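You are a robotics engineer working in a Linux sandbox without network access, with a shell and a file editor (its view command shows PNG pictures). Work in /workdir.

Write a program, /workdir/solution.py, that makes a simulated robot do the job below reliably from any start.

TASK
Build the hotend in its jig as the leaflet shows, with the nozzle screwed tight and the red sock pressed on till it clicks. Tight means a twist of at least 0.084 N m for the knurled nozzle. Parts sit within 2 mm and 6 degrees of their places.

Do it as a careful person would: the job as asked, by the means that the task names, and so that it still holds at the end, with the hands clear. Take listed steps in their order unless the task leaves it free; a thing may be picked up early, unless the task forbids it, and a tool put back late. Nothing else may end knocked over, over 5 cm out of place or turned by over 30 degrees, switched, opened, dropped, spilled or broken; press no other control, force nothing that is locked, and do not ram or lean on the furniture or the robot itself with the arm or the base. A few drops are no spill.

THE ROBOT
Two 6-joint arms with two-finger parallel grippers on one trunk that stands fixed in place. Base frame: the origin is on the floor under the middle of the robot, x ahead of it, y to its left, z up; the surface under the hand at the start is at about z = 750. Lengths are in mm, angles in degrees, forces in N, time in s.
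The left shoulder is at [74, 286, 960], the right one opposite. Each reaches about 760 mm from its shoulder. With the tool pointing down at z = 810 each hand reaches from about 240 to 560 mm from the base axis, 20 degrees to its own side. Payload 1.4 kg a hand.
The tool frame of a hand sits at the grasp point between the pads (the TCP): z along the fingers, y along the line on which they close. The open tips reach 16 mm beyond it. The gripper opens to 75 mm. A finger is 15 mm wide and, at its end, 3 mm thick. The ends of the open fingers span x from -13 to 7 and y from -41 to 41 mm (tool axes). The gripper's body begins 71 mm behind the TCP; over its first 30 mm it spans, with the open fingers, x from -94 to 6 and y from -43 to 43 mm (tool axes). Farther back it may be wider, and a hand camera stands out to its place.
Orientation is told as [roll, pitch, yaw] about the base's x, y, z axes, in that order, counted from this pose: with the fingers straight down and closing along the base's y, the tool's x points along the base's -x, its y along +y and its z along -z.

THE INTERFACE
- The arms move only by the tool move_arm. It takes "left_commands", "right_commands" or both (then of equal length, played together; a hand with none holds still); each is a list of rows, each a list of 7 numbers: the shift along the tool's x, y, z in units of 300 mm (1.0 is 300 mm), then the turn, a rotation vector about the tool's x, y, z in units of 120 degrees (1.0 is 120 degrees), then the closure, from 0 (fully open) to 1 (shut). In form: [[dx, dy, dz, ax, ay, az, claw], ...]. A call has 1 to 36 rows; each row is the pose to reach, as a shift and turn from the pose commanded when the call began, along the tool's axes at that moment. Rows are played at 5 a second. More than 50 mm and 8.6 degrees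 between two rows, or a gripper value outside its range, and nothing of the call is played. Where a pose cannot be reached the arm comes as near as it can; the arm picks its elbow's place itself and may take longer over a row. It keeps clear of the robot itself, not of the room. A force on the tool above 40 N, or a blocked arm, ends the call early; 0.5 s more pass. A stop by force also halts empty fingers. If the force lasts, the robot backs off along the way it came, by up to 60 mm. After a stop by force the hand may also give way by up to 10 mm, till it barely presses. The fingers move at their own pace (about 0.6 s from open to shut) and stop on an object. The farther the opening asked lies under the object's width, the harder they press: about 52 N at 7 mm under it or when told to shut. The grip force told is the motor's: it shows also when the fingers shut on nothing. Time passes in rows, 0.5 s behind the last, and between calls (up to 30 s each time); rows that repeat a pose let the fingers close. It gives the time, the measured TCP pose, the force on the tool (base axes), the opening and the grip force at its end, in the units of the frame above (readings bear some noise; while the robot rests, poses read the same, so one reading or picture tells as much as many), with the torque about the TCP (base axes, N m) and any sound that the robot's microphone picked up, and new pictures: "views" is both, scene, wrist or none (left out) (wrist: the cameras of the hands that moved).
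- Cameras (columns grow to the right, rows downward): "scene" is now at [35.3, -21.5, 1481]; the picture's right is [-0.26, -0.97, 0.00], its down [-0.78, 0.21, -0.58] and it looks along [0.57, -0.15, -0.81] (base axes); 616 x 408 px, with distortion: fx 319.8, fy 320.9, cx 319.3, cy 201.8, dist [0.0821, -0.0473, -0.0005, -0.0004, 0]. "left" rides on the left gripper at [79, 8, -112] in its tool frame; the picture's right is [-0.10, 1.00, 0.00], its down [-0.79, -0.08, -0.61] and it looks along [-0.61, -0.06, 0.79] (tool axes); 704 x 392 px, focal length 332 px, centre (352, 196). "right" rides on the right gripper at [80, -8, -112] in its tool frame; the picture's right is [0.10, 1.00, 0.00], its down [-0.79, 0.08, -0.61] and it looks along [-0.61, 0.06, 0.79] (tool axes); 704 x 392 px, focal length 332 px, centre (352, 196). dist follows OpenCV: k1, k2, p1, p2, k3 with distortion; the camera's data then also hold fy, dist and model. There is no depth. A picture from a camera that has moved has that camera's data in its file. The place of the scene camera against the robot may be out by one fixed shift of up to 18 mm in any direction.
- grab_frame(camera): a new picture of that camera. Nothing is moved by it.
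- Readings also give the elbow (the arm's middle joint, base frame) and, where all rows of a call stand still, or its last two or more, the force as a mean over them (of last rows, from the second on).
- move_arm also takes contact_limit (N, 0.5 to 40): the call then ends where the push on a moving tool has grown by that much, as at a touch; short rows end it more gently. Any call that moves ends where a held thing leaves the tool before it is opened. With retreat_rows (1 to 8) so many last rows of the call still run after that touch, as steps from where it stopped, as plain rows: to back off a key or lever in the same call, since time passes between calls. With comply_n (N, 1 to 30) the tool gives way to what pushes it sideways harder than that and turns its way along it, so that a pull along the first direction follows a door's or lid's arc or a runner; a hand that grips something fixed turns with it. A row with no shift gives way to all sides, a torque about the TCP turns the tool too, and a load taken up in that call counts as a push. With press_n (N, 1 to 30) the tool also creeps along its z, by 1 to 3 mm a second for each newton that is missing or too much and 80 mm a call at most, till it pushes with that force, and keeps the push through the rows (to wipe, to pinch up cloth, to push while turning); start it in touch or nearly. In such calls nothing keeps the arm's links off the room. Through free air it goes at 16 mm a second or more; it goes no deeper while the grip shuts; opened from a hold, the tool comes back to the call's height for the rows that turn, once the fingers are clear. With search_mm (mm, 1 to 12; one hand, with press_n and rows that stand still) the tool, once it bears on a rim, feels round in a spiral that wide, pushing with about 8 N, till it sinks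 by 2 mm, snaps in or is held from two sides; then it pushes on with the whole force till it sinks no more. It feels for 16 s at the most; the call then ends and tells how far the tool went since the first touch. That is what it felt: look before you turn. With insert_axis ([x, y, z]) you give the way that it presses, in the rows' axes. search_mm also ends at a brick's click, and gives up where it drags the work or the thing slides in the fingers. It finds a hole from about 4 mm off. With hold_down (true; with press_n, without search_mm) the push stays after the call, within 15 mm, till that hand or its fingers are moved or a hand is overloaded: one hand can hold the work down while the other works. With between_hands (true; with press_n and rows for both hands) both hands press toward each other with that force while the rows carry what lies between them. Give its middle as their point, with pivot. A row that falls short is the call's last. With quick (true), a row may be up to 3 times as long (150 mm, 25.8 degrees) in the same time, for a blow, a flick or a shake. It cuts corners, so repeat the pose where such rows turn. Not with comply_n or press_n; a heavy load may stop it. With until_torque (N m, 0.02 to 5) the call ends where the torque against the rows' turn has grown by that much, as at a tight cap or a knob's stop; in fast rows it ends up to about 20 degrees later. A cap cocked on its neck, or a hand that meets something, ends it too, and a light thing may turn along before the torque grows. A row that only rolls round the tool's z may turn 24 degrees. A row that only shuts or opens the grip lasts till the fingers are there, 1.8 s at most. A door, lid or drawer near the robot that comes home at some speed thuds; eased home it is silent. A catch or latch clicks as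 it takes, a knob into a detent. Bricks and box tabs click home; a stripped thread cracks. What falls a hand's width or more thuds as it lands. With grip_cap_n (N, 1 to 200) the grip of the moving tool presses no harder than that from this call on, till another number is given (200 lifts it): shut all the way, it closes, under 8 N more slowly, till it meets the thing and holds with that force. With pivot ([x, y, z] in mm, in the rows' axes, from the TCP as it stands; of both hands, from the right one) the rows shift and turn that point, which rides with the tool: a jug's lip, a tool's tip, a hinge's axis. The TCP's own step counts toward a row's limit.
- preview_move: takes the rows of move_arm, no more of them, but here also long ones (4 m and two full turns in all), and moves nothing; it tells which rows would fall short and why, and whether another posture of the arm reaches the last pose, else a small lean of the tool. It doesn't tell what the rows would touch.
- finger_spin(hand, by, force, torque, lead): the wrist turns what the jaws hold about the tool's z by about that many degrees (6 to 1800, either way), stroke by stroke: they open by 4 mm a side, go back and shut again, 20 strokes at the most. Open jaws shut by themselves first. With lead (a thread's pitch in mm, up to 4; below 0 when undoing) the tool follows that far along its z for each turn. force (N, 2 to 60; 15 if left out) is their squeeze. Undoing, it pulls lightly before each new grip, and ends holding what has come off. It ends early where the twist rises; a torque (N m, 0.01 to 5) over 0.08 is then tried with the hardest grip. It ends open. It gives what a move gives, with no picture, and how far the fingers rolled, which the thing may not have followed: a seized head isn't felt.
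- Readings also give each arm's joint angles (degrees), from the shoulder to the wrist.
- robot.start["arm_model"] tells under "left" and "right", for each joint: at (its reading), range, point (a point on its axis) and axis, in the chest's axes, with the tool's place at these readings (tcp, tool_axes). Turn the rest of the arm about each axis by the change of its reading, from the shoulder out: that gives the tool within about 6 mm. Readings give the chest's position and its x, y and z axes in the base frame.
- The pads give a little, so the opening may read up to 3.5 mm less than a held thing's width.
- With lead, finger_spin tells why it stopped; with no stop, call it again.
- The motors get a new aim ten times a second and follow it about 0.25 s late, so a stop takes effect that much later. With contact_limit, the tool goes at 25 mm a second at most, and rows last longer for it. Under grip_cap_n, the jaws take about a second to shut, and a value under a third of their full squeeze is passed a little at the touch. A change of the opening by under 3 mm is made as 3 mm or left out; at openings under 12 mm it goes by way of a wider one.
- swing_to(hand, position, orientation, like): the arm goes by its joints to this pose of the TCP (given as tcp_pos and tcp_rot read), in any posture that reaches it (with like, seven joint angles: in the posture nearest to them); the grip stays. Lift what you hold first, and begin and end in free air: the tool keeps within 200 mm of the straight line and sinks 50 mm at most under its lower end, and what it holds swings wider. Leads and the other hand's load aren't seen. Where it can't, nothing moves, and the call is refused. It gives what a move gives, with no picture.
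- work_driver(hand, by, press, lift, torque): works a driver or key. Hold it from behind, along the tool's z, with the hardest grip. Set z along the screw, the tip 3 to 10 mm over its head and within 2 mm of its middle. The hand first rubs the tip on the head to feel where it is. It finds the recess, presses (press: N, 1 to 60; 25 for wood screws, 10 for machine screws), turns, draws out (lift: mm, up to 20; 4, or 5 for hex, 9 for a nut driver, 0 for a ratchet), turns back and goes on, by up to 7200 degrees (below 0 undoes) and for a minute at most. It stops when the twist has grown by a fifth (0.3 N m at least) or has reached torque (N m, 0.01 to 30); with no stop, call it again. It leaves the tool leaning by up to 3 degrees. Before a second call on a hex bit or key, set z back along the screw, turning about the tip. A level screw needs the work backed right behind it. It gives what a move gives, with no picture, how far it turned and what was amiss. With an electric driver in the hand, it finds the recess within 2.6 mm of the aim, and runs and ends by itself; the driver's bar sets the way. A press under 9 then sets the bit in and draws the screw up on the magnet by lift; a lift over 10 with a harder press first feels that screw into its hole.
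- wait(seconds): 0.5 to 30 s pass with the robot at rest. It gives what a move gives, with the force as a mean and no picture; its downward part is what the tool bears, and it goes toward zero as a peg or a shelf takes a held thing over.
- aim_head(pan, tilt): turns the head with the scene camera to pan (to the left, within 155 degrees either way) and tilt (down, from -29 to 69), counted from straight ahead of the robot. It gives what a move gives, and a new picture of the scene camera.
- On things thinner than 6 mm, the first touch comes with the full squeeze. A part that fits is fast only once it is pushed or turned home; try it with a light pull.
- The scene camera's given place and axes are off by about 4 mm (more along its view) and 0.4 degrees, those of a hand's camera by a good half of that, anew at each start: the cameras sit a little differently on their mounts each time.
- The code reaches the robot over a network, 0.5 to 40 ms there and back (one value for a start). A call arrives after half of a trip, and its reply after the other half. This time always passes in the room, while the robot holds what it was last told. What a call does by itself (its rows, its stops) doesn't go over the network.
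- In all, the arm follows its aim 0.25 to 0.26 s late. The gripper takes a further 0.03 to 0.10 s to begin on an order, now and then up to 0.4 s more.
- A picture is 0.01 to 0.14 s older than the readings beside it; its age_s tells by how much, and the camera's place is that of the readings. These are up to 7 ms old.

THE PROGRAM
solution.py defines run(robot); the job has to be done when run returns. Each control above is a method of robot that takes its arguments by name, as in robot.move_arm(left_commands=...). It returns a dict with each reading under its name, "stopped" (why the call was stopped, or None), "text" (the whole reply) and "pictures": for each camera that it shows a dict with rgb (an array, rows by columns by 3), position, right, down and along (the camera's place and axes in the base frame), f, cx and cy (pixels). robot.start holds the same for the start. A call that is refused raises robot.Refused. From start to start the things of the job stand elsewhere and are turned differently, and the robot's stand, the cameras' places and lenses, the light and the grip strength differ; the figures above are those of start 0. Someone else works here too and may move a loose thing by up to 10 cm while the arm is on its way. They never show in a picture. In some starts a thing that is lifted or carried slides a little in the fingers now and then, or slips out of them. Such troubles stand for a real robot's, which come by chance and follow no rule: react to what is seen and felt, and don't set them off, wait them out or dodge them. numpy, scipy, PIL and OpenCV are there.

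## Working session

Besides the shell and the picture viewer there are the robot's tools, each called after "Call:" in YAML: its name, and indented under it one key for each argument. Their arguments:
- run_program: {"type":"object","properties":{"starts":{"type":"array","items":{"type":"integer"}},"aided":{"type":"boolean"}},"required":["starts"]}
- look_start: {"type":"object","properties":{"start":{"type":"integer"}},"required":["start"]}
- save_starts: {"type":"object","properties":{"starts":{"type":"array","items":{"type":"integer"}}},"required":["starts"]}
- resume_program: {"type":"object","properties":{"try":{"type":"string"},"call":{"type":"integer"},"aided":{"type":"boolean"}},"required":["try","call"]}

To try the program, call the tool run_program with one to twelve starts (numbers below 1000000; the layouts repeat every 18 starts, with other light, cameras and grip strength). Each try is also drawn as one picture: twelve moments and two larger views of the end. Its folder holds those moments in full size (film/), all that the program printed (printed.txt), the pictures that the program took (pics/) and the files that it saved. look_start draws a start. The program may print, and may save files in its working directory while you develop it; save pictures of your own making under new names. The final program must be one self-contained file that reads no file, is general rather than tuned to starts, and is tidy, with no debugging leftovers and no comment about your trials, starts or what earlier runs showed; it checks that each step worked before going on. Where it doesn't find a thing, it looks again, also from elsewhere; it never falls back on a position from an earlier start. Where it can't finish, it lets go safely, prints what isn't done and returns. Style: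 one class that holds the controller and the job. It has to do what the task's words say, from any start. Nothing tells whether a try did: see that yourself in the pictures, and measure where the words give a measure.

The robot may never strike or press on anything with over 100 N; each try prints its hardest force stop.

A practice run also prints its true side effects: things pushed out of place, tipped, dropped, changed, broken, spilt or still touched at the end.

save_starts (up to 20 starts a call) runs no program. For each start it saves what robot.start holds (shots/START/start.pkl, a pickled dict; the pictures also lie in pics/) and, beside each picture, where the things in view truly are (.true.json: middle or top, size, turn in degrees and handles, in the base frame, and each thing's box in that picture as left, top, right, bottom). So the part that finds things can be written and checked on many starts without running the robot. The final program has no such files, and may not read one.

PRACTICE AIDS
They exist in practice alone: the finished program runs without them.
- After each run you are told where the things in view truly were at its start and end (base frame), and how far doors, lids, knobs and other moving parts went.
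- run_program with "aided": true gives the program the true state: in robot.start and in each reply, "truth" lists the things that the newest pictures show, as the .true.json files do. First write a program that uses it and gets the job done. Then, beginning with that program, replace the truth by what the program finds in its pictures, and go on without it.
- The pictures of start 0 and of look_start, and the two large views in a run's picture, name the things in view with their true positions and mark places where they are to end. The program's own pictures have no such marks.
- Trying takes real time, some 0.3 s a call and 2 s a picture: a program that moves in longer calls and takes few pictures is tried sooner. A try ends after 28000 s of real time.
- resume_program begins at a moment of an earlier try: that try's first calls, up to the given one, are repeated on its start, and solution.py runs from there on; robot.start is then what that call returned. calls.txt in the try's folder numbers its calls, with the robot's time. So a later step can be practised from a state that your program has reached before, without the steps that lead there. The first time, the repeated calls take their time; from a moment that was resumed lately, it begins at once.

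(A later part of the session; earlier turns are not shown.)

```bash
cd /workdir && cat src/g_job.py
```

```text
from f_plan import *

FLIGHT = BENCH + 130
OTHER = {'left': 'right', 'right': 'left'}
PINCH = np.array([-2.0, 0.0, 11.0])
THREAD_PITCH = 1.0
# How far behind and beside its aim a part is set down, try after try.
PECKS = ((0, 0), (0, 0), (1, 0), (-1, 0), (0, 1), (0, -1), (2, 0), (-2, 0), (0.5, 2), (0.5, -2))


class Trouble(Exception):
    """A step that did not work out."""


class Assembler:
    """The controller and the job: it finds the parts with the hand cameras and builds the hotend from them."""

    def __init__(self, robot):
        self.robot, start = robot, robot.start
        self.stands = {hand: frame(np.array(start['arm_model'][hand]['point'][0]) * [1, 1, 0] + start['chest position'])
                       for hand in SIDES}
        self.belief = Belief(self.stands)
        self.note(start)
        self.aim, self.claw, self.white = dict(self.belief.joints), dict.fromkeys(SIDES, 0.0), {}
        self.trust = dict.fromkeys(LOOKS, LOST)
        self.hand, self.grasp, self.take_anew = 'left', None, False
        self.tight = self.clicked = False
        for hand in SIDES:
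            picture = start['pictures'][hand]
            axes = Rotation.from_matrix(np.array([picture[axis] for axis in ('right', 'down', 'along')]).T).as_matrix()
            mount = inverse(self.reading(hand)) @ frame(picture['position'], axes)
            self.belief.put((hand, 'camera'), mount, spread(1.3, 1.3, 3.5, 0.2, 0.2, 0.2, mount[:3, :3]), hand)
            self.white[hand] = np.median(picture['rgb'][20:120].reshape(-1, 3), 0)

    # ---- What is known ----

    def reading(self, hand):
        turned = Rotation.from_euler('xyz', self.reply[hand + '_tcp_rot'], degrees=True).as_matrix()
        return frame(self.reply[hand + '_tcp_pos'], turned @ DOWN)

    def width(self, hand):
        return self.reply[hand + '_width']

    def note(self, reply):
        """Take in the readings of a reply, and notice if the held part is gone."""
        self.reply, name = reply, self.held()
        for hand in SIDES:
            self.belief.arm_read(hand, solve(hand, inverse(self.stands[hand]) @ self.reading(hand)))
        if name and self.width(self.hand) < 3:
            self.belief.put(name, upright([*self.centre(name)[:2], BENCH]), spread(*[5] * 6))
            self.trust[name] = LOST

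    def held(self):
        return next((name for name in PARTS if self.belief.parents.get(name) in SIDES), None)

    def seated(self):
        return [name for name, part in PARTS.items() if self.belief.parents.get(name) == part.support]

    def known(self, *without):
        return [name for name in LOOKS if self.trust[name] >= SURE and name not in without]

    def centre(self, name):
        return apply(self.belief.pose(name), LOOKS[name].centre)

    def seat_of(self, name):
        return self.belief.pose(PARTS[name].support) @ frame(PARTS[name].seat)

    def height(self, name):
        """How far a part is above its seat."""
        return (inverse(self.seat_of(name)) @ self.belief.pose(name))[2, 3]

    def terrain(self, *without):
        return Terrain({name: self.belief.pose(name) for name in SHAPES
                        if self.trust[name] > LIKELY or name in FLOORS and name in self.belief.values}, without)

    # ---- Moving ----

    def moved(self, hand, aim, reply, may_stop=False):
        """Take in the reply to a move, and make sure that the move went through with what the hand held."""
        name = self.held()
        self.note(reply)
        self.aim[hand] = self.belief.joints[hand] if reply['stopped'] else aim
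        self.belief.flex[hand] = (self.belief.joints[hand] - self.aim[hand]) * FLEX
        if name != self.held():
            raise Trouble(f'the {name} slipped out of the fingers')
        if reply['stopped'] and not may_stop:
            raise Trouble(f'the arm was stopped: {reply["stopped"]}')

    def play(self, hand, aims, width=None, **options):
        """Send joint aims as rows, with more rows between those that lie far apart."""
        if width is not None:
            self.claw[hand] = float(np.clip(1 - width / OPENING, 0, 1))
        path = [self.aim[hand]]
        for aim in aims:
            step = offset(links(hand, aim)[0], links(hand, path[-1])[0])
            count = int(max(np.linalg.norm(step[:3]) / 30, np.linalg.norm(step[3:]) / (7 * DEGREE))) + 1
            path += list(np.linspace(path[-1], aim, count + 1)[1:])
        for first in range(1, len(path), 36):
            batch, start = path[first:first + 36], inverse(links(hand, self.aim[hand])[0])
            steps = [start @ links(hand, aim)[0] for aim in batch]
            rows = [[*map(float, np.r_[step[:3, 3] / 300, np.degrees(rotvec(step[:3, :3])) / 120]), self.claw[hand]]
                    for step in steps]
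            reply = self.robot.move_arm(**{hand + '_commands': rows}, views='none', **options)
            self.moved(hand, batch[-1], reply, 'until_torque' in options)
            if reply['stopped']:
                return

    def aims_along(self, hand, poses):
        """Joint aims that lead the tool through true poses, each joint led by its lag and slack."""
        place, aim, aims = self.belief.joints[hand] + self.belief.slack[hand], self.aim[hand], []
        for pose in poses:
            wanted = self.belief.joints_for(hand, pose)
            way = wanted - place
            moves = np.abs(way) > 0.07 * DEGREE
            led = np.where(way > 0, np.maximum(wanted + SLACK + LAG_UP, aim + 0.7 * way),
                           np.minimum(wanted - SLACK - LAG_DOWN, aim + 0.7 * way))
            aim = np.clip(np.where(moves, led, aim), *JOINT_RANGE)
            place = np.where(moves, wanted, place)
            aims.append(aim)
        return aims

    def follow(self, hand, poses, width=None, push=0.0, **options):
        """Lead the tool through true poses, its fingertips pushing down with a force."""
        aims = [aim + give(hand, aim, apply(links(hand, aim)[0], PINCH), -Z * push) for aim in self.aims_along(hand, poses)]
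        self.play(hand, aims + aims[-1:], width, **options)

    def line(self, hand, goal, pace=12.0, width=None):
        """Lead the tool straight to a true pose, by `pace` mm a row."""
        here = self.belief.pose(hand)
        way = offset(goal, here)
        count = int(np.clip(max(np.linalg.norm(way[:3]), np.linalg.norm(way[3:]) * 150) / pace + 1, 1, 24))
        self.follow(hand, [nudged(here, way * k / count) for k in range(1, count + 1)], width)

    def lift(self, hand, height):
        self.line(hand, shifted(self.belief.pose(hand), Z * height), 6)

    def settle(self, hand, goal, tolerance, tries=3):
        """Lead the tool to a pose, and make up for what it falls short."""
        for _ in range(tries):
            self.line(hand, goal, 8)
            if np.linalg.norm(offset(goal, self.belief.pose(hand))[:3] * [1, 1, 0.6]) < tolerance:
                break

    def grip(self, hand, width, **options):
        self.play(hand, [self.aim[hand]] * 2, width, **options)

    def relax(self, hand):
        """Bring the aim to where the arm is, so that it presses on nothing."""
        self.play(hand, [self.belief.joints[hand]] * 2)

    def swing(self, hand, goal):
        """Go to a true pose by the joints, through free air."""
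        aim = np.clip(self.belief.joints_for(hand, goal), *JOINT_RANGE)
        pose = self.stands[hand] @ links(hand, aim)[0]
        turned = Rotation.from_matrix(pose[:3, :3] @ DOWN).as_euler('xyz', degrees=True)
        self.moved(hand, aim, self.robot.swing_to(hand=hand, position=pose[:3, 3].tolist(), orientation=turned.tolist(),
                                                  like=np.insert(np.degrees(aim), 2, 0).tolist()))

    def raised(self, hand, pose, height):
        """A pose lifted by so much and, where that is high, drawn back a little to stay in reach."""
        inward = unit((self.stands[hand] - pose)[:3, 3] * [1, 1, 0])
        return shifted(pose, Z * height + inward * 0.35 * max(height - 30, 0))

    def fly(self, hand, goal):
        """Rise and swing to a high pose, on a way that sags no lower and bulges no farther ahead than its ends."""
        here = self.belief.pose(hand)
        if here[2, 3] < FLIGHT - 10:
            self.line(hand, self.raised(hand, here, FLIGHT - here[2, 3]), 25)
        ends = np.array([self.belief.pose(hand), goal])
        middle = self.stands[hand] @ links(hand, solve(hand, inverse(self.stands[hand]) @ ends).mean(0))[0]
        sag, bulge = ends[:, 2, 3].min() - middle[2, 3], middle[0, 3] - max(ends[:, 0, 3].max(), 400)
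        if sag > 10 or bulge > 5:
            self.swing(hand, shifted(middle, [-20 - max(bulge, 0), 0, max(sag, 0)]))
        self.swing(hand, goal)

    def park(self, hand):
        rest = hand_pose([240, -SIDES[hand] * 420, 960], -SIDES[hand] * 33)
        if np.linalg.norm(offset(rest, self.belief.pose(hand))[:3]) > 40:
            self.fly(hand, rest)

    def travel(self, hand, goal, width=None):
        """Bring the tool to a pose, passing over all that stands on the bench, with the other arm out of the way."""
        self.park(OTHER[hand])
        self.hand = hand
        self.fly(hand, self.raised(hand, goal, max(FLIGHT - goal[2, 3], 0)))
        self.line(hand, goal, 20, width)

    # ---- Seeing ----

    def look(self):
        hand = self.hand
        view = View(self.robot.grab_frame(camera=hand)['pictures'][hand], self.white[hand])
        view.camera, view.fingers = (hand, 'camera'), fingers(self.width(hand))
        return view

    def calibrate(self, hand):
        """Find where a hand's camera truly sits, from the fingers as it sees them at three openings."""
        self.hand, views = hand, []
        for width in (OPENING, 35, 0):
            self.grip(hand, width)
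            views.append(self.look())
        expected, _, covariance = self.belief.relative(hand, (hand, 'camera'))
        self.belief.learn(hand, (hand, 'camera'), *match_fingers(views, expected, covariance))

    def view_of(self, target, distance, aside, hands=SIDES):
        """A picture of a point from about that far and that side, by the hand that gets there best; or None."""
        terrain, choices = self.terrain(self.held()), []
        pitches, beyond, shares = lattice(np.arange(-15, -56, -5), [0, 30, 60], [0, 0.5, 1]).T
        for hand in [self.hand] if self.held() else hands:
            outward, eye = (target - self.stands[hand][:3, 3])[:2], self.belief.values[hand, 'camera'][:3, 3]
            yaws = aside + shares * np.degrees(np.arctan2(*outward[::-1]))
            poses = np.array([hand_pose(target, yaw, pitch) @ frame(-eye - turn(Y, -20) @ Z * (distance + more))
                              for yaw, pitch, more in zip(yaws, pitches, beyond)])
            costs = self.costs(terrain, hand, poses, 0 * beyond) + beyond / 30 + shares
            choices.append((costs.min() + 0.5 * (hand != self.hand) + np.hypot(*outward) / 120, hand, poses[costs.argmin()]))
        cost, hand, pose = min(choices, key=lambda choice: choice[0])
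        if cost < 12:
            self.travel(hand, pose, None if self.held() else 0)
            return self.look()
        return None

    def shapes_in(self, view, names):
        """The fingers and the named things, as shapes with their poses against the camera."""
        camera = inverse(self.belief.pose(view.camera))
        return [(shape, camera @ self.belief.pose(key))
                for shape, key in [(view.fingers, self.hand), *[(SHAPES[name], name) for name in names]]]

    def unrest(self, name):
        """The covariances of how far a thing may drift between two looks, and of how far a jolt may take it."""
        parent, value = self.belief.parents[name], self.belief.values[name]
        pivot = PINCH - value[:3, 3] if parent in SIDES else value[:3, :3] @ LOOKS[name].centre
        if name in FLOORS:
            sizes = (0.15, 0.15, 0, 0, 0, 0.15), (6, 6, 0, 0, 0, 5)
        elif parent in SIDES:
            sizes = (0.2, 0.05, 0.2, 0.1, 0.5, 0.1), (3, 0.2, 3, 1.5, 10, 1.5)
        else:
            sizes = [0.1] * 6, (1, 1, 4, 4, 4, 3) if parent else (4, 4, 1, 5, 5, 10)
        return [about(pivot, spread(*size)) for size in sizes]

    def shape_of(self, name):
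        """A thing's shape; that of the soft sock is squashed while the fingers hold it."""
        if name == self.held() == 'sock':
            return Shape(*SHAPES[name].skins_at(np.diag([1, min((self.width(self.hand) + 0.5) / self.grasp.width, 1), 1, 1])))
        return SHAPES[name]

    def learn(self, view, name, fit):
        """Take in a fit, the less so the weaker it is. The tray's round rim shows no sharp edges."""
        weight = np.clip((fit.score - LOOKS[name].least) / 0.4, 0.3, 1) ** 2 / (25 if name == 'tray' else 1)
        expected, _, covariance = self.belief.relative(name, view.camera)
        miss = offset(fit.seen, expected)
        if miss @ np.linalg.solve(covariance + np.linalg.inv(fit.evidence * weight), miss) > 25:
            self.belief.loosen(name, self.unrest(name)[1])
            if name == 'jig':
                self.belief.doubt_arm(self.hand)
        self.belief.learn(name, view.camera, fit.seen, fit.evidence * weight)

    def track(self, view, name):
        """Look for a thing where it is expected, or where a jolt may have taken it, and learn from what is seen.
        Gives the fit's score above the least, or None where too little of the thing is in sight to tell."""
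        drift, jolt = self.unrest(name)
        self.belief.loosen(name, drift)
        expected, jacobian, covariance = self.belief.relative(name, view.camera)
        if np.linalg.norm(expected[:3, 3]) > reach_of_sight(name):
            return None
        shape, others, own = self.shape_of(name), self.shapes_in(view, self.known(name)), jacobian[:, self.belief.slot(name)]
        fit, least = match(view, shape, expected, covariance, others), LOOKS[name].least
        if fit.share and fit.score < 2.6:
            wide = match(view, shape, expected, covariance + own @ jolt @ own.T + spread(2, 2, 2, 1, 1, 1), others, 60)
            fit = wide if wide.score > max(fit.score + 0.1, least + 0.25, 2) else fit
        if fit.score > least:
            self.learn(view, name, fit)
        return fit.score - least if fit.score > least or fit.share > 0.45 else None

    def missing(self, view, *names):
        """Track things in a view. True where some of them should show in it, and none does."""
        scores = [score for name in dict.fromkeys(names) if (score := self.track(view, name)) is not None]
        return bool(scores) and max(scores) < -0.1

    def odds(self, name, places):
        """How likely a thing is to be at these places: most so on the tray, least so among the gear behind it."""
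        if name == 'tray':
            return np.interp(places[..., 0], [560, 640], [1, 0])
        behind = np.interp(places[..., 0] - self.centre('tray')[0], [45, 60, 130, 135], [1, 0.6, 0.5, 0])
        on_tray = (np.abs(apply(inverse(self.belief.pose('tray')), places)[..., :2]) < FLOORS['tray'][:2]).all(-1)
< truncated lines 285-413 >
...lues[name], frame(part.seat + Z * proud))
                if score > 0 and np.linalg.norm(off[:3]) < 1.8 and np.linalg.norm(off[3:5]) < 5 * DEGREE:
                    return
        pose = self.belief.pose(name)
        self.belief.put(name, pose, rest_spread(name, pose, 2, 4))
        raise Trouble(f'the {name} does not sit in its place')

    # ---- Planning ----

    def costs(self, terrain, hand, poses, widths):
        """The price of each tool pose, counting the reach to it and to a hover above it."""
        joints = self.belief.joints_for(hand, poses)
        hover = poses + np.outer([0, 0, 30, 0], [0, 0, 0, 1])
        room = np.minimum(leeway(joints), leeway(self.belief.joints_for(hand, hover)) + 1)
        costs, usable = np.full(len(poses), np.inf), (room > 1.5) & (poses[:, 2, 2] < -0.25)
        if usable.any():
            lean = np.degrees(np.arctan2(poses[usable, 2, 0], -poses[usable, 2, 2]))
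            costs[usable] = (terrain.cost(hand, poses[usable], joints[usable], widths[usable]) + 5 / room[usable]
                             + ((lean + 10) / 40) ** 2 + (poses[usable, 2, 1] / 0.2) ** 2)
        return costs

    def options(self, terrain, name, grasps, pose):
        """For each hand and grasp, the lowest price of holding a part at a pose, and the tool pose that has it."""
        poses = ways_round(name, pose)[None] @ np.array([grasp.pose for grasp in grasps])[:, None]
        widths = np.repeat([grasp.width + grasp.gap for grasp in grasps], poses.shape[1])
        costs = np.array([self.costs(terrain, hand, poses.reshape(-1, 4, 4), widths).reshape(poses.shape[:2]) for hand in SIDES])
        return costs.min(2), poses[np.arange(len(grasps)), costs.argmin(2)]

    def plan(self, name):
        """The next move of a part on its way to its seat: hand, grasp, tool poses at both ends, and the stage on
        which it is put down (None for the seat)."""
        grasps, terrain = grasps_of(name), self.terrain(name)
        if self.held():
            grasps.insert(0, self.grasp._replace(pose=inverse(self.belief.values[name])))
        own = np.array([grasp.cost for grasp in grasps]) + 3
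        start, takes = self.options(terrain, name, grasps, self.belief.pose(name))
        if self.held():
            start[:] = np.inf
            start[list(SIDES).index(self.hand), 0] = 0
        places, onward = [shifted(self.seat_of(name), Z * PARTS[name].short)], np.array([np.inf if self.take_anew else 0])
        costs, puts = (each[None] for each in self.options(terrain, name, grasps, places[0]))
        if (start + own + costs).min() + onward[0] > 8:
            stages, risks = zip(*stages_of(name, terrain))
            places += stages
            costs, puts = (np.array(each) for each in zip(*[self.options(terrain, name, grasps, place) for place in places]))
            hops = np.array([(costs + own + each).min((1, 2)) for each in costs[1:]])
            direct = np.r_[0, hops[:, 0] + risks]
            onward = np.r_[onward, np.minimum((hops + direct).min(1), 100) + risks]
        total = start + own + costs + onward[:, None, None]
        place, side, k = np.unravel_index(total.argmin(), total.shape)
        if not total.min() < (200 if self.held() else 45):
            raise Trouble(f'no grasp of the {name} is in reach')
        self.total = total.min(), start[side, k], costs[place, side, k], onward[place]
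        return list(SIDES)[side], grasps[k], takes[side, k], puts[place, side, k], places[place] if place else None

    def tool_for(self, name, place, near):
        """The tool pose that has the held part at a place, the way round that comes nearest to a given pose."""
        poses = ways_round(name, place) @ inverse(self.belief.values[name])
        return poses[np.einsum('kij,ij->k', poses[:, :3, :3], near[:3, :3]).argmax()]

    def at_knurl(self, yaw, pitch):
        knurl = apply(self.belief.pose('nozzle'), PARTS['nozzle'].grips[0][2])
        return hand_pose(knurl - Z * 0.1 * pitch, yaw, pitch) @ frame([1, 0, -13.5])

    def stroke(self):
        """The hand, its lean and the yaws of the best clockwise stroke round the nozzle."""
        terrain, yaws, choices = self.terrain('nozzle', 'core', 'ring'), np.arange(200, -201, -6), []
        for hand in SIDES:
            for pitch in range(0, -41, -5):
                poses = np.array([self.at_knurl(yaw, pitch) for yaw in yaws])
                costs = self.costs(terrain, hand, poses, np.full(len(yaws), 22.0))
                for count in range(8, 31, 2):
                    worst = sliding_window_view(costs, count).max(1)
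                    choices.append((worst.min() + 60 / count - pitch / 8, hand, pitch, yaws[worst.argmin():][:count]))
        cost, *best = min(choices, key=lambda choice: choice[0])
        if not cost < 25:
            raise Trouble('the nozzle is out of reach')
        return best

    # ---- The steps of the job ----

    def pick(self, name):
        """Take up a loose part, with a grasp that gets it on its way to its seat."""
        self.inspect(name)
        self.take_anew = False
        hand, self.grasp, take, _, _ = self.plan(name)
        hold = inverse(self.belief.pose(name)) @ take
        self.travel(hand, self.raised(hand, take, 55), self.grasp.width + self.grasp.gap)
        for height, tolerance in ((18, 1.0), (0, 0.8)):
            view = self.look()
            self.track(view, 'tray')
            if self.missing(view, name):
                raise Trouble(f'the {name} is not where it was')
            self.settle(hand, shifted(self.belief.pose(name) @ hold, Z * height), tolerance)
        self.grip(hand, 0, grip_cap_n=PARTS[name].squeeze)
        if not (-10 if name == 'sock' else -4) < self.width(hand) - self.grasp.width < 2.5:
            raise Trouble(f'the fingers did not close on the {name} as meant')
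        reached = inverse(self.belief.pose(name) @ hold) @ self.belief.pose(hand)
        value = inverse(self.grasp.pose @ frame(reached[:3, 3] * [1, 0, 1], turn(Y, np.degrees(rotvec(reached[:3, :3])[1]))))
        self.belief.put(name, value, about(PINCH - value[:3, 3], spread(1.2, 0.3, 1.2, 1, 3, 1)), hand)
        self.lift(hand, 30)
        self.take_anew = self.missing(self.look(), name)

    def deliver(self, name):
        """Bring the held part to its seat or, where it has to be taken anew for that, to the free bench."""
        hand, _, _, put, stage = self.plan(name)
        part = PARTS[name]
        if stage is None:
            self.insert(name, hand, put)
            self.release(name, frame(part.seat + Z * part.proud), spread(0.4, 0.4, 2, 1, 1, 1), part.support)
            self.confirm(name, part.proud)
            return
        self.travel(hand, self.tool_for(name, shifted(stage, Z * 35), put))
        self.track(self.look(), name)
        self.settle(hand, self.tool_for(name, shifted(stage, Z * 4), put), 1.5)
        self.line(hand, self.tool_for(name, shifted(stage, -Z * 2), put), 2)
        self.release(name, stage, rest_spread(name, stage, 2, 5), None)
        if self.take_anew and self.seated():
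            self.confirm(last := self.seated()[-1], 0 if self.tight else PARTS[last].proud)

    def insert(self, name, hand, put):
        """Lower the held part into its seat. Where it bears on a rim, lift it, aim anew and feel for the gap."""
        part, joints = PARTS[name], self.belief.joints_for(hand, put)
        slide = drift(hand, joints, apply(links(hand, joints)[0], PINCH))
        ahead = unit(slide)

        def at(height, back=0.0, aside=0.0):
            pose = self.tool_for(name, shifted(self.seat_of(name), Z * height), put)
            return shifted(pose, np.cross(Z, ahead) * aside - ahead * (back + min(np.linalg.norm(slide), 1) * 0.6))

        def look_again(slip):
            self.belief.loosen(name, self.unrest(name)[0] * slip ** 2)
            view = self.look()
            self.check_jig(view, part.support)
            return not self.missing(view, name)

        self.travel(hand, at(part.entry + 30))
        if not look_again(4):
            self.take_anew = True
            raise Trouble(f'the {name} has shifted in the fingers')
        self.settle(hand, at(part.entry + 5), 1.0)
        look_again(1)
        self.settle(hand, at(part.entry + 3), 0.8)
        level, misses = part.entry, 0
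        while misses < len(PECKS):
            low, (back, aside) = max(level - 6, part.short - 4), PECKS[misses]
            if misses:
                self.relax(hand)
                self.settle(hand, at(level + 3, back, aside), 0.8)
            path = [at(height, back, aside) for height in np.linspace(self.height(name), low, 5)[1:]]
            if misses:
                path += [at(low, back, aside + 2.5 * np.sin(k * np.pi / 3)) for k in range(1, 7)]
            self.follow(hand, path)
            if misses % 2 or self.height(name) < part.short + 1.2:
                look_again(2)
            if self.height(name) < part.short + (1.2 if misses < 2 else 2.8):
                return
            misses = 0 if self.height(name) < level - 2.2 else misses + 1
            level = level if misses else self.height(name)
        self.take_anew = True
        raise Trouble(f'the {name} does not go in')

    def release(self, name, pose, covariance, parent):
        self.relax(self.hand)
        self.belief.put(name, pose, covariance, parent)
        self.grip(self.hand, self.grasp.width + min(self.grasp.gap, 10))
        self.lift(self.hand, 25)

    def screw(self):
        """Turn the nozzle by its knurl, stroke by stroke, till it is down and two strokes running end on the twist."""
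        hand, pitch, yaws = self.stroke()
        yaw, turned, firm = yaws[len(yaws) // 2], 0, 0
        self.travel(hand, shifted(self.at_knurl(yaw, pitch), Z * 30), 22)
        for height in (12, 0):
            self.check_jig(self.look(), 'core', 'nozzle')
            self.settle(hand, shifted(self.at_knurl(yaw, pitch), Z * height), 1.0, 2)
        while firm < 2:
            if turned > 4000:
                raise Trouble('the nozzle does not get tight')
            self.follow(hand, [self.at_knurl(back, pitch) for back in yaws[yaws >= yaw - 3][::-1]])
            self.belief.loosen('nozzle', spread(0, 0, 0.3, 0, 0, 0))
            self.check_jig(self.look(), 'core', 'nozzle')
            self.settle(hand, self.at_knurl(yaws[0], pitch), 1.0, 2)
            self.grip(hand, 0, grip_cap_n=48)
            if self.width(hand) < 9:
                raise Trouble('the fingers missed the knurl')
            self.follow(hand, [self.at_knurl(each, pitch) for each in yaws[1:]], push=4,
                        until_torque=0.15 if turned < 2800 else 0.11)
            stopped, heading = self.reply['stopped'], -self.belief.pose(hand)[:2, 0]
            yaw = yaws[0] - np.clip((yaws[0] + 30 - np.degrees(np.arctan2(*heading[::-1]))) % 360 - 30, 0, np.ptp(yaws))
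            turned += max(yaws[0] - yaw, 60)
            sunk = np.clip(self.height('nozzle'), 0, (yaws[0] - yaw) / 360 * THREAD_PITCH)
            self.belief.values['nozzle'] = shifted(self.belief.values['nozzle'], -Z * sunk)
            firm = firm + 1 if stopped and self.height('nozzle') < 1.5 else 0
            self.relax(hand)
            self.grip(hand, 22)
        self.tight = True
        self.lift(hand, 25)

    def press(self):
        """Press the sock on with the fingertips, harder and harder till it clicks."""
        top = Z * SHAPES['sock'].corners[:, 2].max()
        grasps = [Grasp(hand_pose(top, 0, pitch) @ frame([-5 if pitch else 1, 0, -16]), 12, 0, -pitch / 8)
                  for pitch in range(0, -41, -5)]
        costs, poses = self.options(self.terrain('sock', 'nozzle'), 'sock', grasps, self.belief.pose('sock'))
        side, k = np.unravel_index((costs + [grasp.cost for grasp in grasps]).argmin(), costs.shape)
        if not costs[side, k] < 25:
            raise Trouble('the sock is out of reach')
        hand, hold = list(SIDES)[side], inverse(self.belief.pose('sock')) @ poses[side, k]
        self.travel(hand, shifted(poses[side, k], Z * 25), 12)
        self.check_jig(self.look(), 'sock')
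        self.settle(hand, shifted(self.belief.pose('sock') @ hold, Z * 3), 0.8)
        aim = self.aims_along(hand, [self.belief.pose('sock') @ hold])[0]
        newton = give(hand, aim, apply(links(hand, aim)[0], [-grasps[k].pose[0, 3], 0, 16]), -Z)
        for force in range(4, 45, 4):
            self.play(hand, [aim + newton * (force - less) for less in (3, 2, 1, 0, 0)])
            self.clicked = bool(self.reply.get('heard'))
            if self.clicked:
                break
        self.play(hand, [aim + newton * less for less in np.linspace(force, 0, 8)])
        self.lift(hand, 25)
        if not self.clicked:
            raise Trouble('the sock does not click')

    def back_off(self):
        """Take the pressure off after a step that went wrong, and get the hand clear."""
        self.relax(self.hand)
        if not self.held():
            self.grip(self.hand, self.width(self.hand) + 10)
        if self.belief.pose(self.hand)[2, 3] < FLIGHT + 20:
            self.lift(self.hand, 45)

    def undone(self):
        """What is left of the job, in its order."""
        steps = [name for name in PARTS if name not in self.seated()]
        if not self.tight:
            steps.insert(len(steps) - ('sock' in steps), 'screw')
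        return steps + ([] if self.clicked else ['press'])

    def advance(self):
        """Do the next thing that the job calls for."""
        step = self.held() or self.undone()[0]
        lost = [name for name in (*FLOORS, step) if self.trust.get(name, SURE) < SURE]
        if lost:
            self.find(lost[0])
        elif step in PARTS:
            (self.deliver if self.held() else self.pick)(step)
        else:
            (self.screw if step == 'screw' else self.press)()

    def attempt(self, action, *arguments):
        """Carry out an action, and tell whether it went through."""
        try:
            action(*arguments)
        except (Trouble, self.robot.Refused) as trouble:
            print(f'Setback: {trouble}')
            return False
        return True

    def build(self):
        self.attempt(self.survey)
        effort = 0
        while self.undone() and effort < 100:
            effort += 1
            if not self.attempt(self.advance):
                effort += 4
                self.attempt(self.back_off)
        if self.held():
            self.take_anew = True
            self.attempt(self.deliver, self.held())
        for hand in SIDES:
            self.attempt(self.park, hand)
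        names = {'screw': 'screwing the nozzle tight', 'press': 'pressing the sock on'}
        left = [names.get(step, f'fitting the {step}') for step in self.undone()]
        print('Not done: ' + ', '.join(left) if left else 'The hotend is built.')


def run(robot):
    Assembler(robot).build()
```

```bash
cd /workdir && sed -n 280,418p src/g_job.py
```

```text
        """How likely a thing is to be at these places: most so on the tray, least so among the gear behind it."""
        if name == 'tray':
            return np.interp(places[..., 0], [560, 640], [1, 0])
        behind = np.interp(places[..., 0] - self.centre('tray')[0], [45, 60, 130, 135], [1, 0.6, 0.5, 0])
        on_tray = (np.abs(apply(inverse(self.belief.pose('tray')), places)[..., :2]) < FLOORS['tray'][:2]).all(-1)
        return np.where(on_tray, 1.0 if name in PARTS else 0.2, behind * (0.85 if name in PARTS else 1))

    def seek(self, view, name, places=None):
        """Search a view for a thing (the jig with all that sits in it), everywhere or about some places. Take up the
        best fit if it deserves more trust than the thing has, and tell whether it does."""
        view.room, _, view.doubt = self.belief.relative(None, view.camera)
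        riders = self.seated() if name == 'jig' else []
        shape = Shape(*SHAPES[name].skins, *[skin for part in riders
                                             for skin in SHAPES[part].skins_at(self.belief.relative(part, name)[0])])
        floors = [(inverse(self.belief.pose(floor)), FLOORS[floor]) for floor in self.known(*PARTS) if name in PARTS]

        def floor(point):
            return BENCH + max([0] + [size[2] for pose, size in floors if (np.abs(apply(pose, point)[:2]) < size[:2]).all()])

        def merit(fit, rest):
            centre = apply(rest, LOOKS[name].centre)
            if name == 'nozzle' and rest[2, 2] > 0.9 and np.linalg.norm(apply(floors[0][0], centre)[:2] - NOZZLE_HOLDER) > 10:
                return LOST
            toppled = name != 'nozzle' and rest[2, 2] < 0.8
            return fit.score - LOOKS[name].par - 0.5 * (1 - self.odds(name, centre)) - 0.15 * toppled

        if places is None:
            places = patches(view, name, self.shapes_in(view, self.known(name, *FLOORS, *riders)), self.odds(name, AREA))
        others, best = self.shapes_in(view, self.known(name, *riders)), (max(self.trust[name] + 0.08, LIKELY), None, None)
        for place in places:
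            fits = [(merit(fit, rest), fit, rest) for fit, rest in search(view, name, shape, place, others, floor)]
            best = max([best, *fits], key=lambda each: each[0])
            if best[0] > CERTAIN:
                break
        trust, fit, rest = best
        if fit:
            self.belief.put(name, rest, rest_spread(name, rest, 30, 30))
            self.learn(view, name, fit)
            self.trust[name] = trust
        return bool(fit)

    def scan(self, view, names):
        """Check that loose things still are where they were, and search the view for those that aren't certain."""
        for name in names:
            if self.belief.parents.get(name) or name != 'tray' and self.trust['tray'] < SURE:
                continue
            if self.trust[name] >= SURE and self.missing(view, name, *(self.seated() if name == 'jig' else [])):
                self.trust[name] = LOST
            if self.trust[name] < CERTAIN:
                self.seek(view, name)

    def survey(self):
        """Have each hand find its camera's place and look over the bench, then look closer at the tray's ends."""
        for hand in SIDES:
            self.park(hand)
            self.calibrate(hand)
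            if view := self.view_of(np.array([465, -120 * SIDES[hand], BENCH]), 380, 0, [hand]):
                self.scan(view, FLOORS)
        for name in FLOORS:
            if self.trust[name] < SURE:
                self.find(name)
        for along in (-100, 100):
            if view := self.view_of(apply(self.belief.pose('tray'), X * along), 230, 0):
                self.scan(view, LOOKS)

    def lookouts(self, name):
        """Points at which to look for a thing, the likeliest first, each with a distance and a side."""
        near = 330 if name in FLOORS else 230
        if name in self.belief.values:
            yield from ((self.centre(name), near, aside) for aside in (0, 35, -35))
        if name in FLOORS:
            yield from ((np.array([470, y, BENCH]), 380, 0) for y in ((60, -220) if name == 'tray' else (-220, 60)))
        else:
            yield from ((apply(self.belief.pose('tray'), X * along), near, aside) for aside in (30, -30) for along in (-110, 110))
        yield from ((point, near, aside) for aside in (0, 30) for point in lattice([480, 330], range(-400, 351, 150), [BENCH]))

    def find(self, name):
        """Look from one place after another till a thing is found."""
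        for count, lookout in enumerate(self.lookouts(name)):
            if view := self.view_of(*lookout):
                self.scan(view, FLOORS if name in FLOORS else LOOKS)
            if self.trust[name] >= SURE or count >= 5 and self.trust[name] > LIKELY:
                self.trust[name] = max(self.trust[name], SURE)
                return
        raise Trouble(f'the {name} is nowhere to be seen')

    def inspect(self, name):
        """Look closely at a loose part from several sides, till two views running agree on how it lies."""
        agreed = misses = 0
        for aside in (-30, 30, 0, -60, 60, -15, 15):
            if not (view := self.view_of(self.centre(name), 205, aside)):
                continue
            self.scan(view, [other for other in LOOKS if other != name])
            if min(self.trust[floor] for floor in FLOORS) < SURE:
                raise Trouble('the tray or the jig is not where it was')
            score = self.track(view, name) or LOST
            self.trust[name] = score + LOOKS[name].least - LOOKS[name].par
            if self.seek(view, name, [self.centre(name)] if score > 0 else None):
                agreed = 1
            elif score > 0:
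                agreed += 1
            else:
                misses += 1
            if name == 'fan' and not self.face_label(view):
                agreed = min(agreed, 1)
            if agreed == 2:
                self.trust[name] = max(self.trust[name], SURE)
                return
            if misses == 2:
                break
        self.trust[name] = LOST
        raise Trouble(f'the {name} is not where it seemed to be')

    def face_label(self, view):
        """Turn the believed fan about if a view shows its label to be on the other side. Tells whether it can show that."""
        seen = self.belief.relative('fan', view.camera)[0]
        side = unit(inverse(seen)[:3, 3])[1]
        if abs(side) > 0.25 and (hub_contrast(view, seen) > 0.15) != (side < 0):
            self.belief.values['fan'] = self.belief.values['fan'] @ upright(0 * Z, 180)
        return abs(side) > 0.25

    def check_jig(self, view, *names):
        """Track the jig and some parts in it, and make sure that it still stands where it did."""
        if self.missing(view, 'jig', *self.seated()[1:2], *names):
            self.trust['jig'] = LOST
            raise Trouble('the jig is not where it was')

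    def confirm(self, name, proud):
        """Make sure that a part sits in its place, from where the hand is or else from other sides."""
        part = PARTS[name]
        for aside in (None, -30, 30, 0):
            if view := self.look() if aside is None else self.view_of(self.centre(name), 205, aside):
                self.check_jig(view, part.support)
                score, off = self.track(view, name) or LOST, offset(self.belief.values[name], frame(part.seat + Z * proud))
                if score > 0 and np.linalg.norm(off[:3]) < 1.8 and np.linalg.norm(off[3:5]) < 5 * DEGREE:
                    return
        pose = self.belief.pose(name)
        self.belief.put(name, pose, rest_spread(name, pose, 2, 4))
        raise Trouble(f'the {name} does not sit in its place')
```

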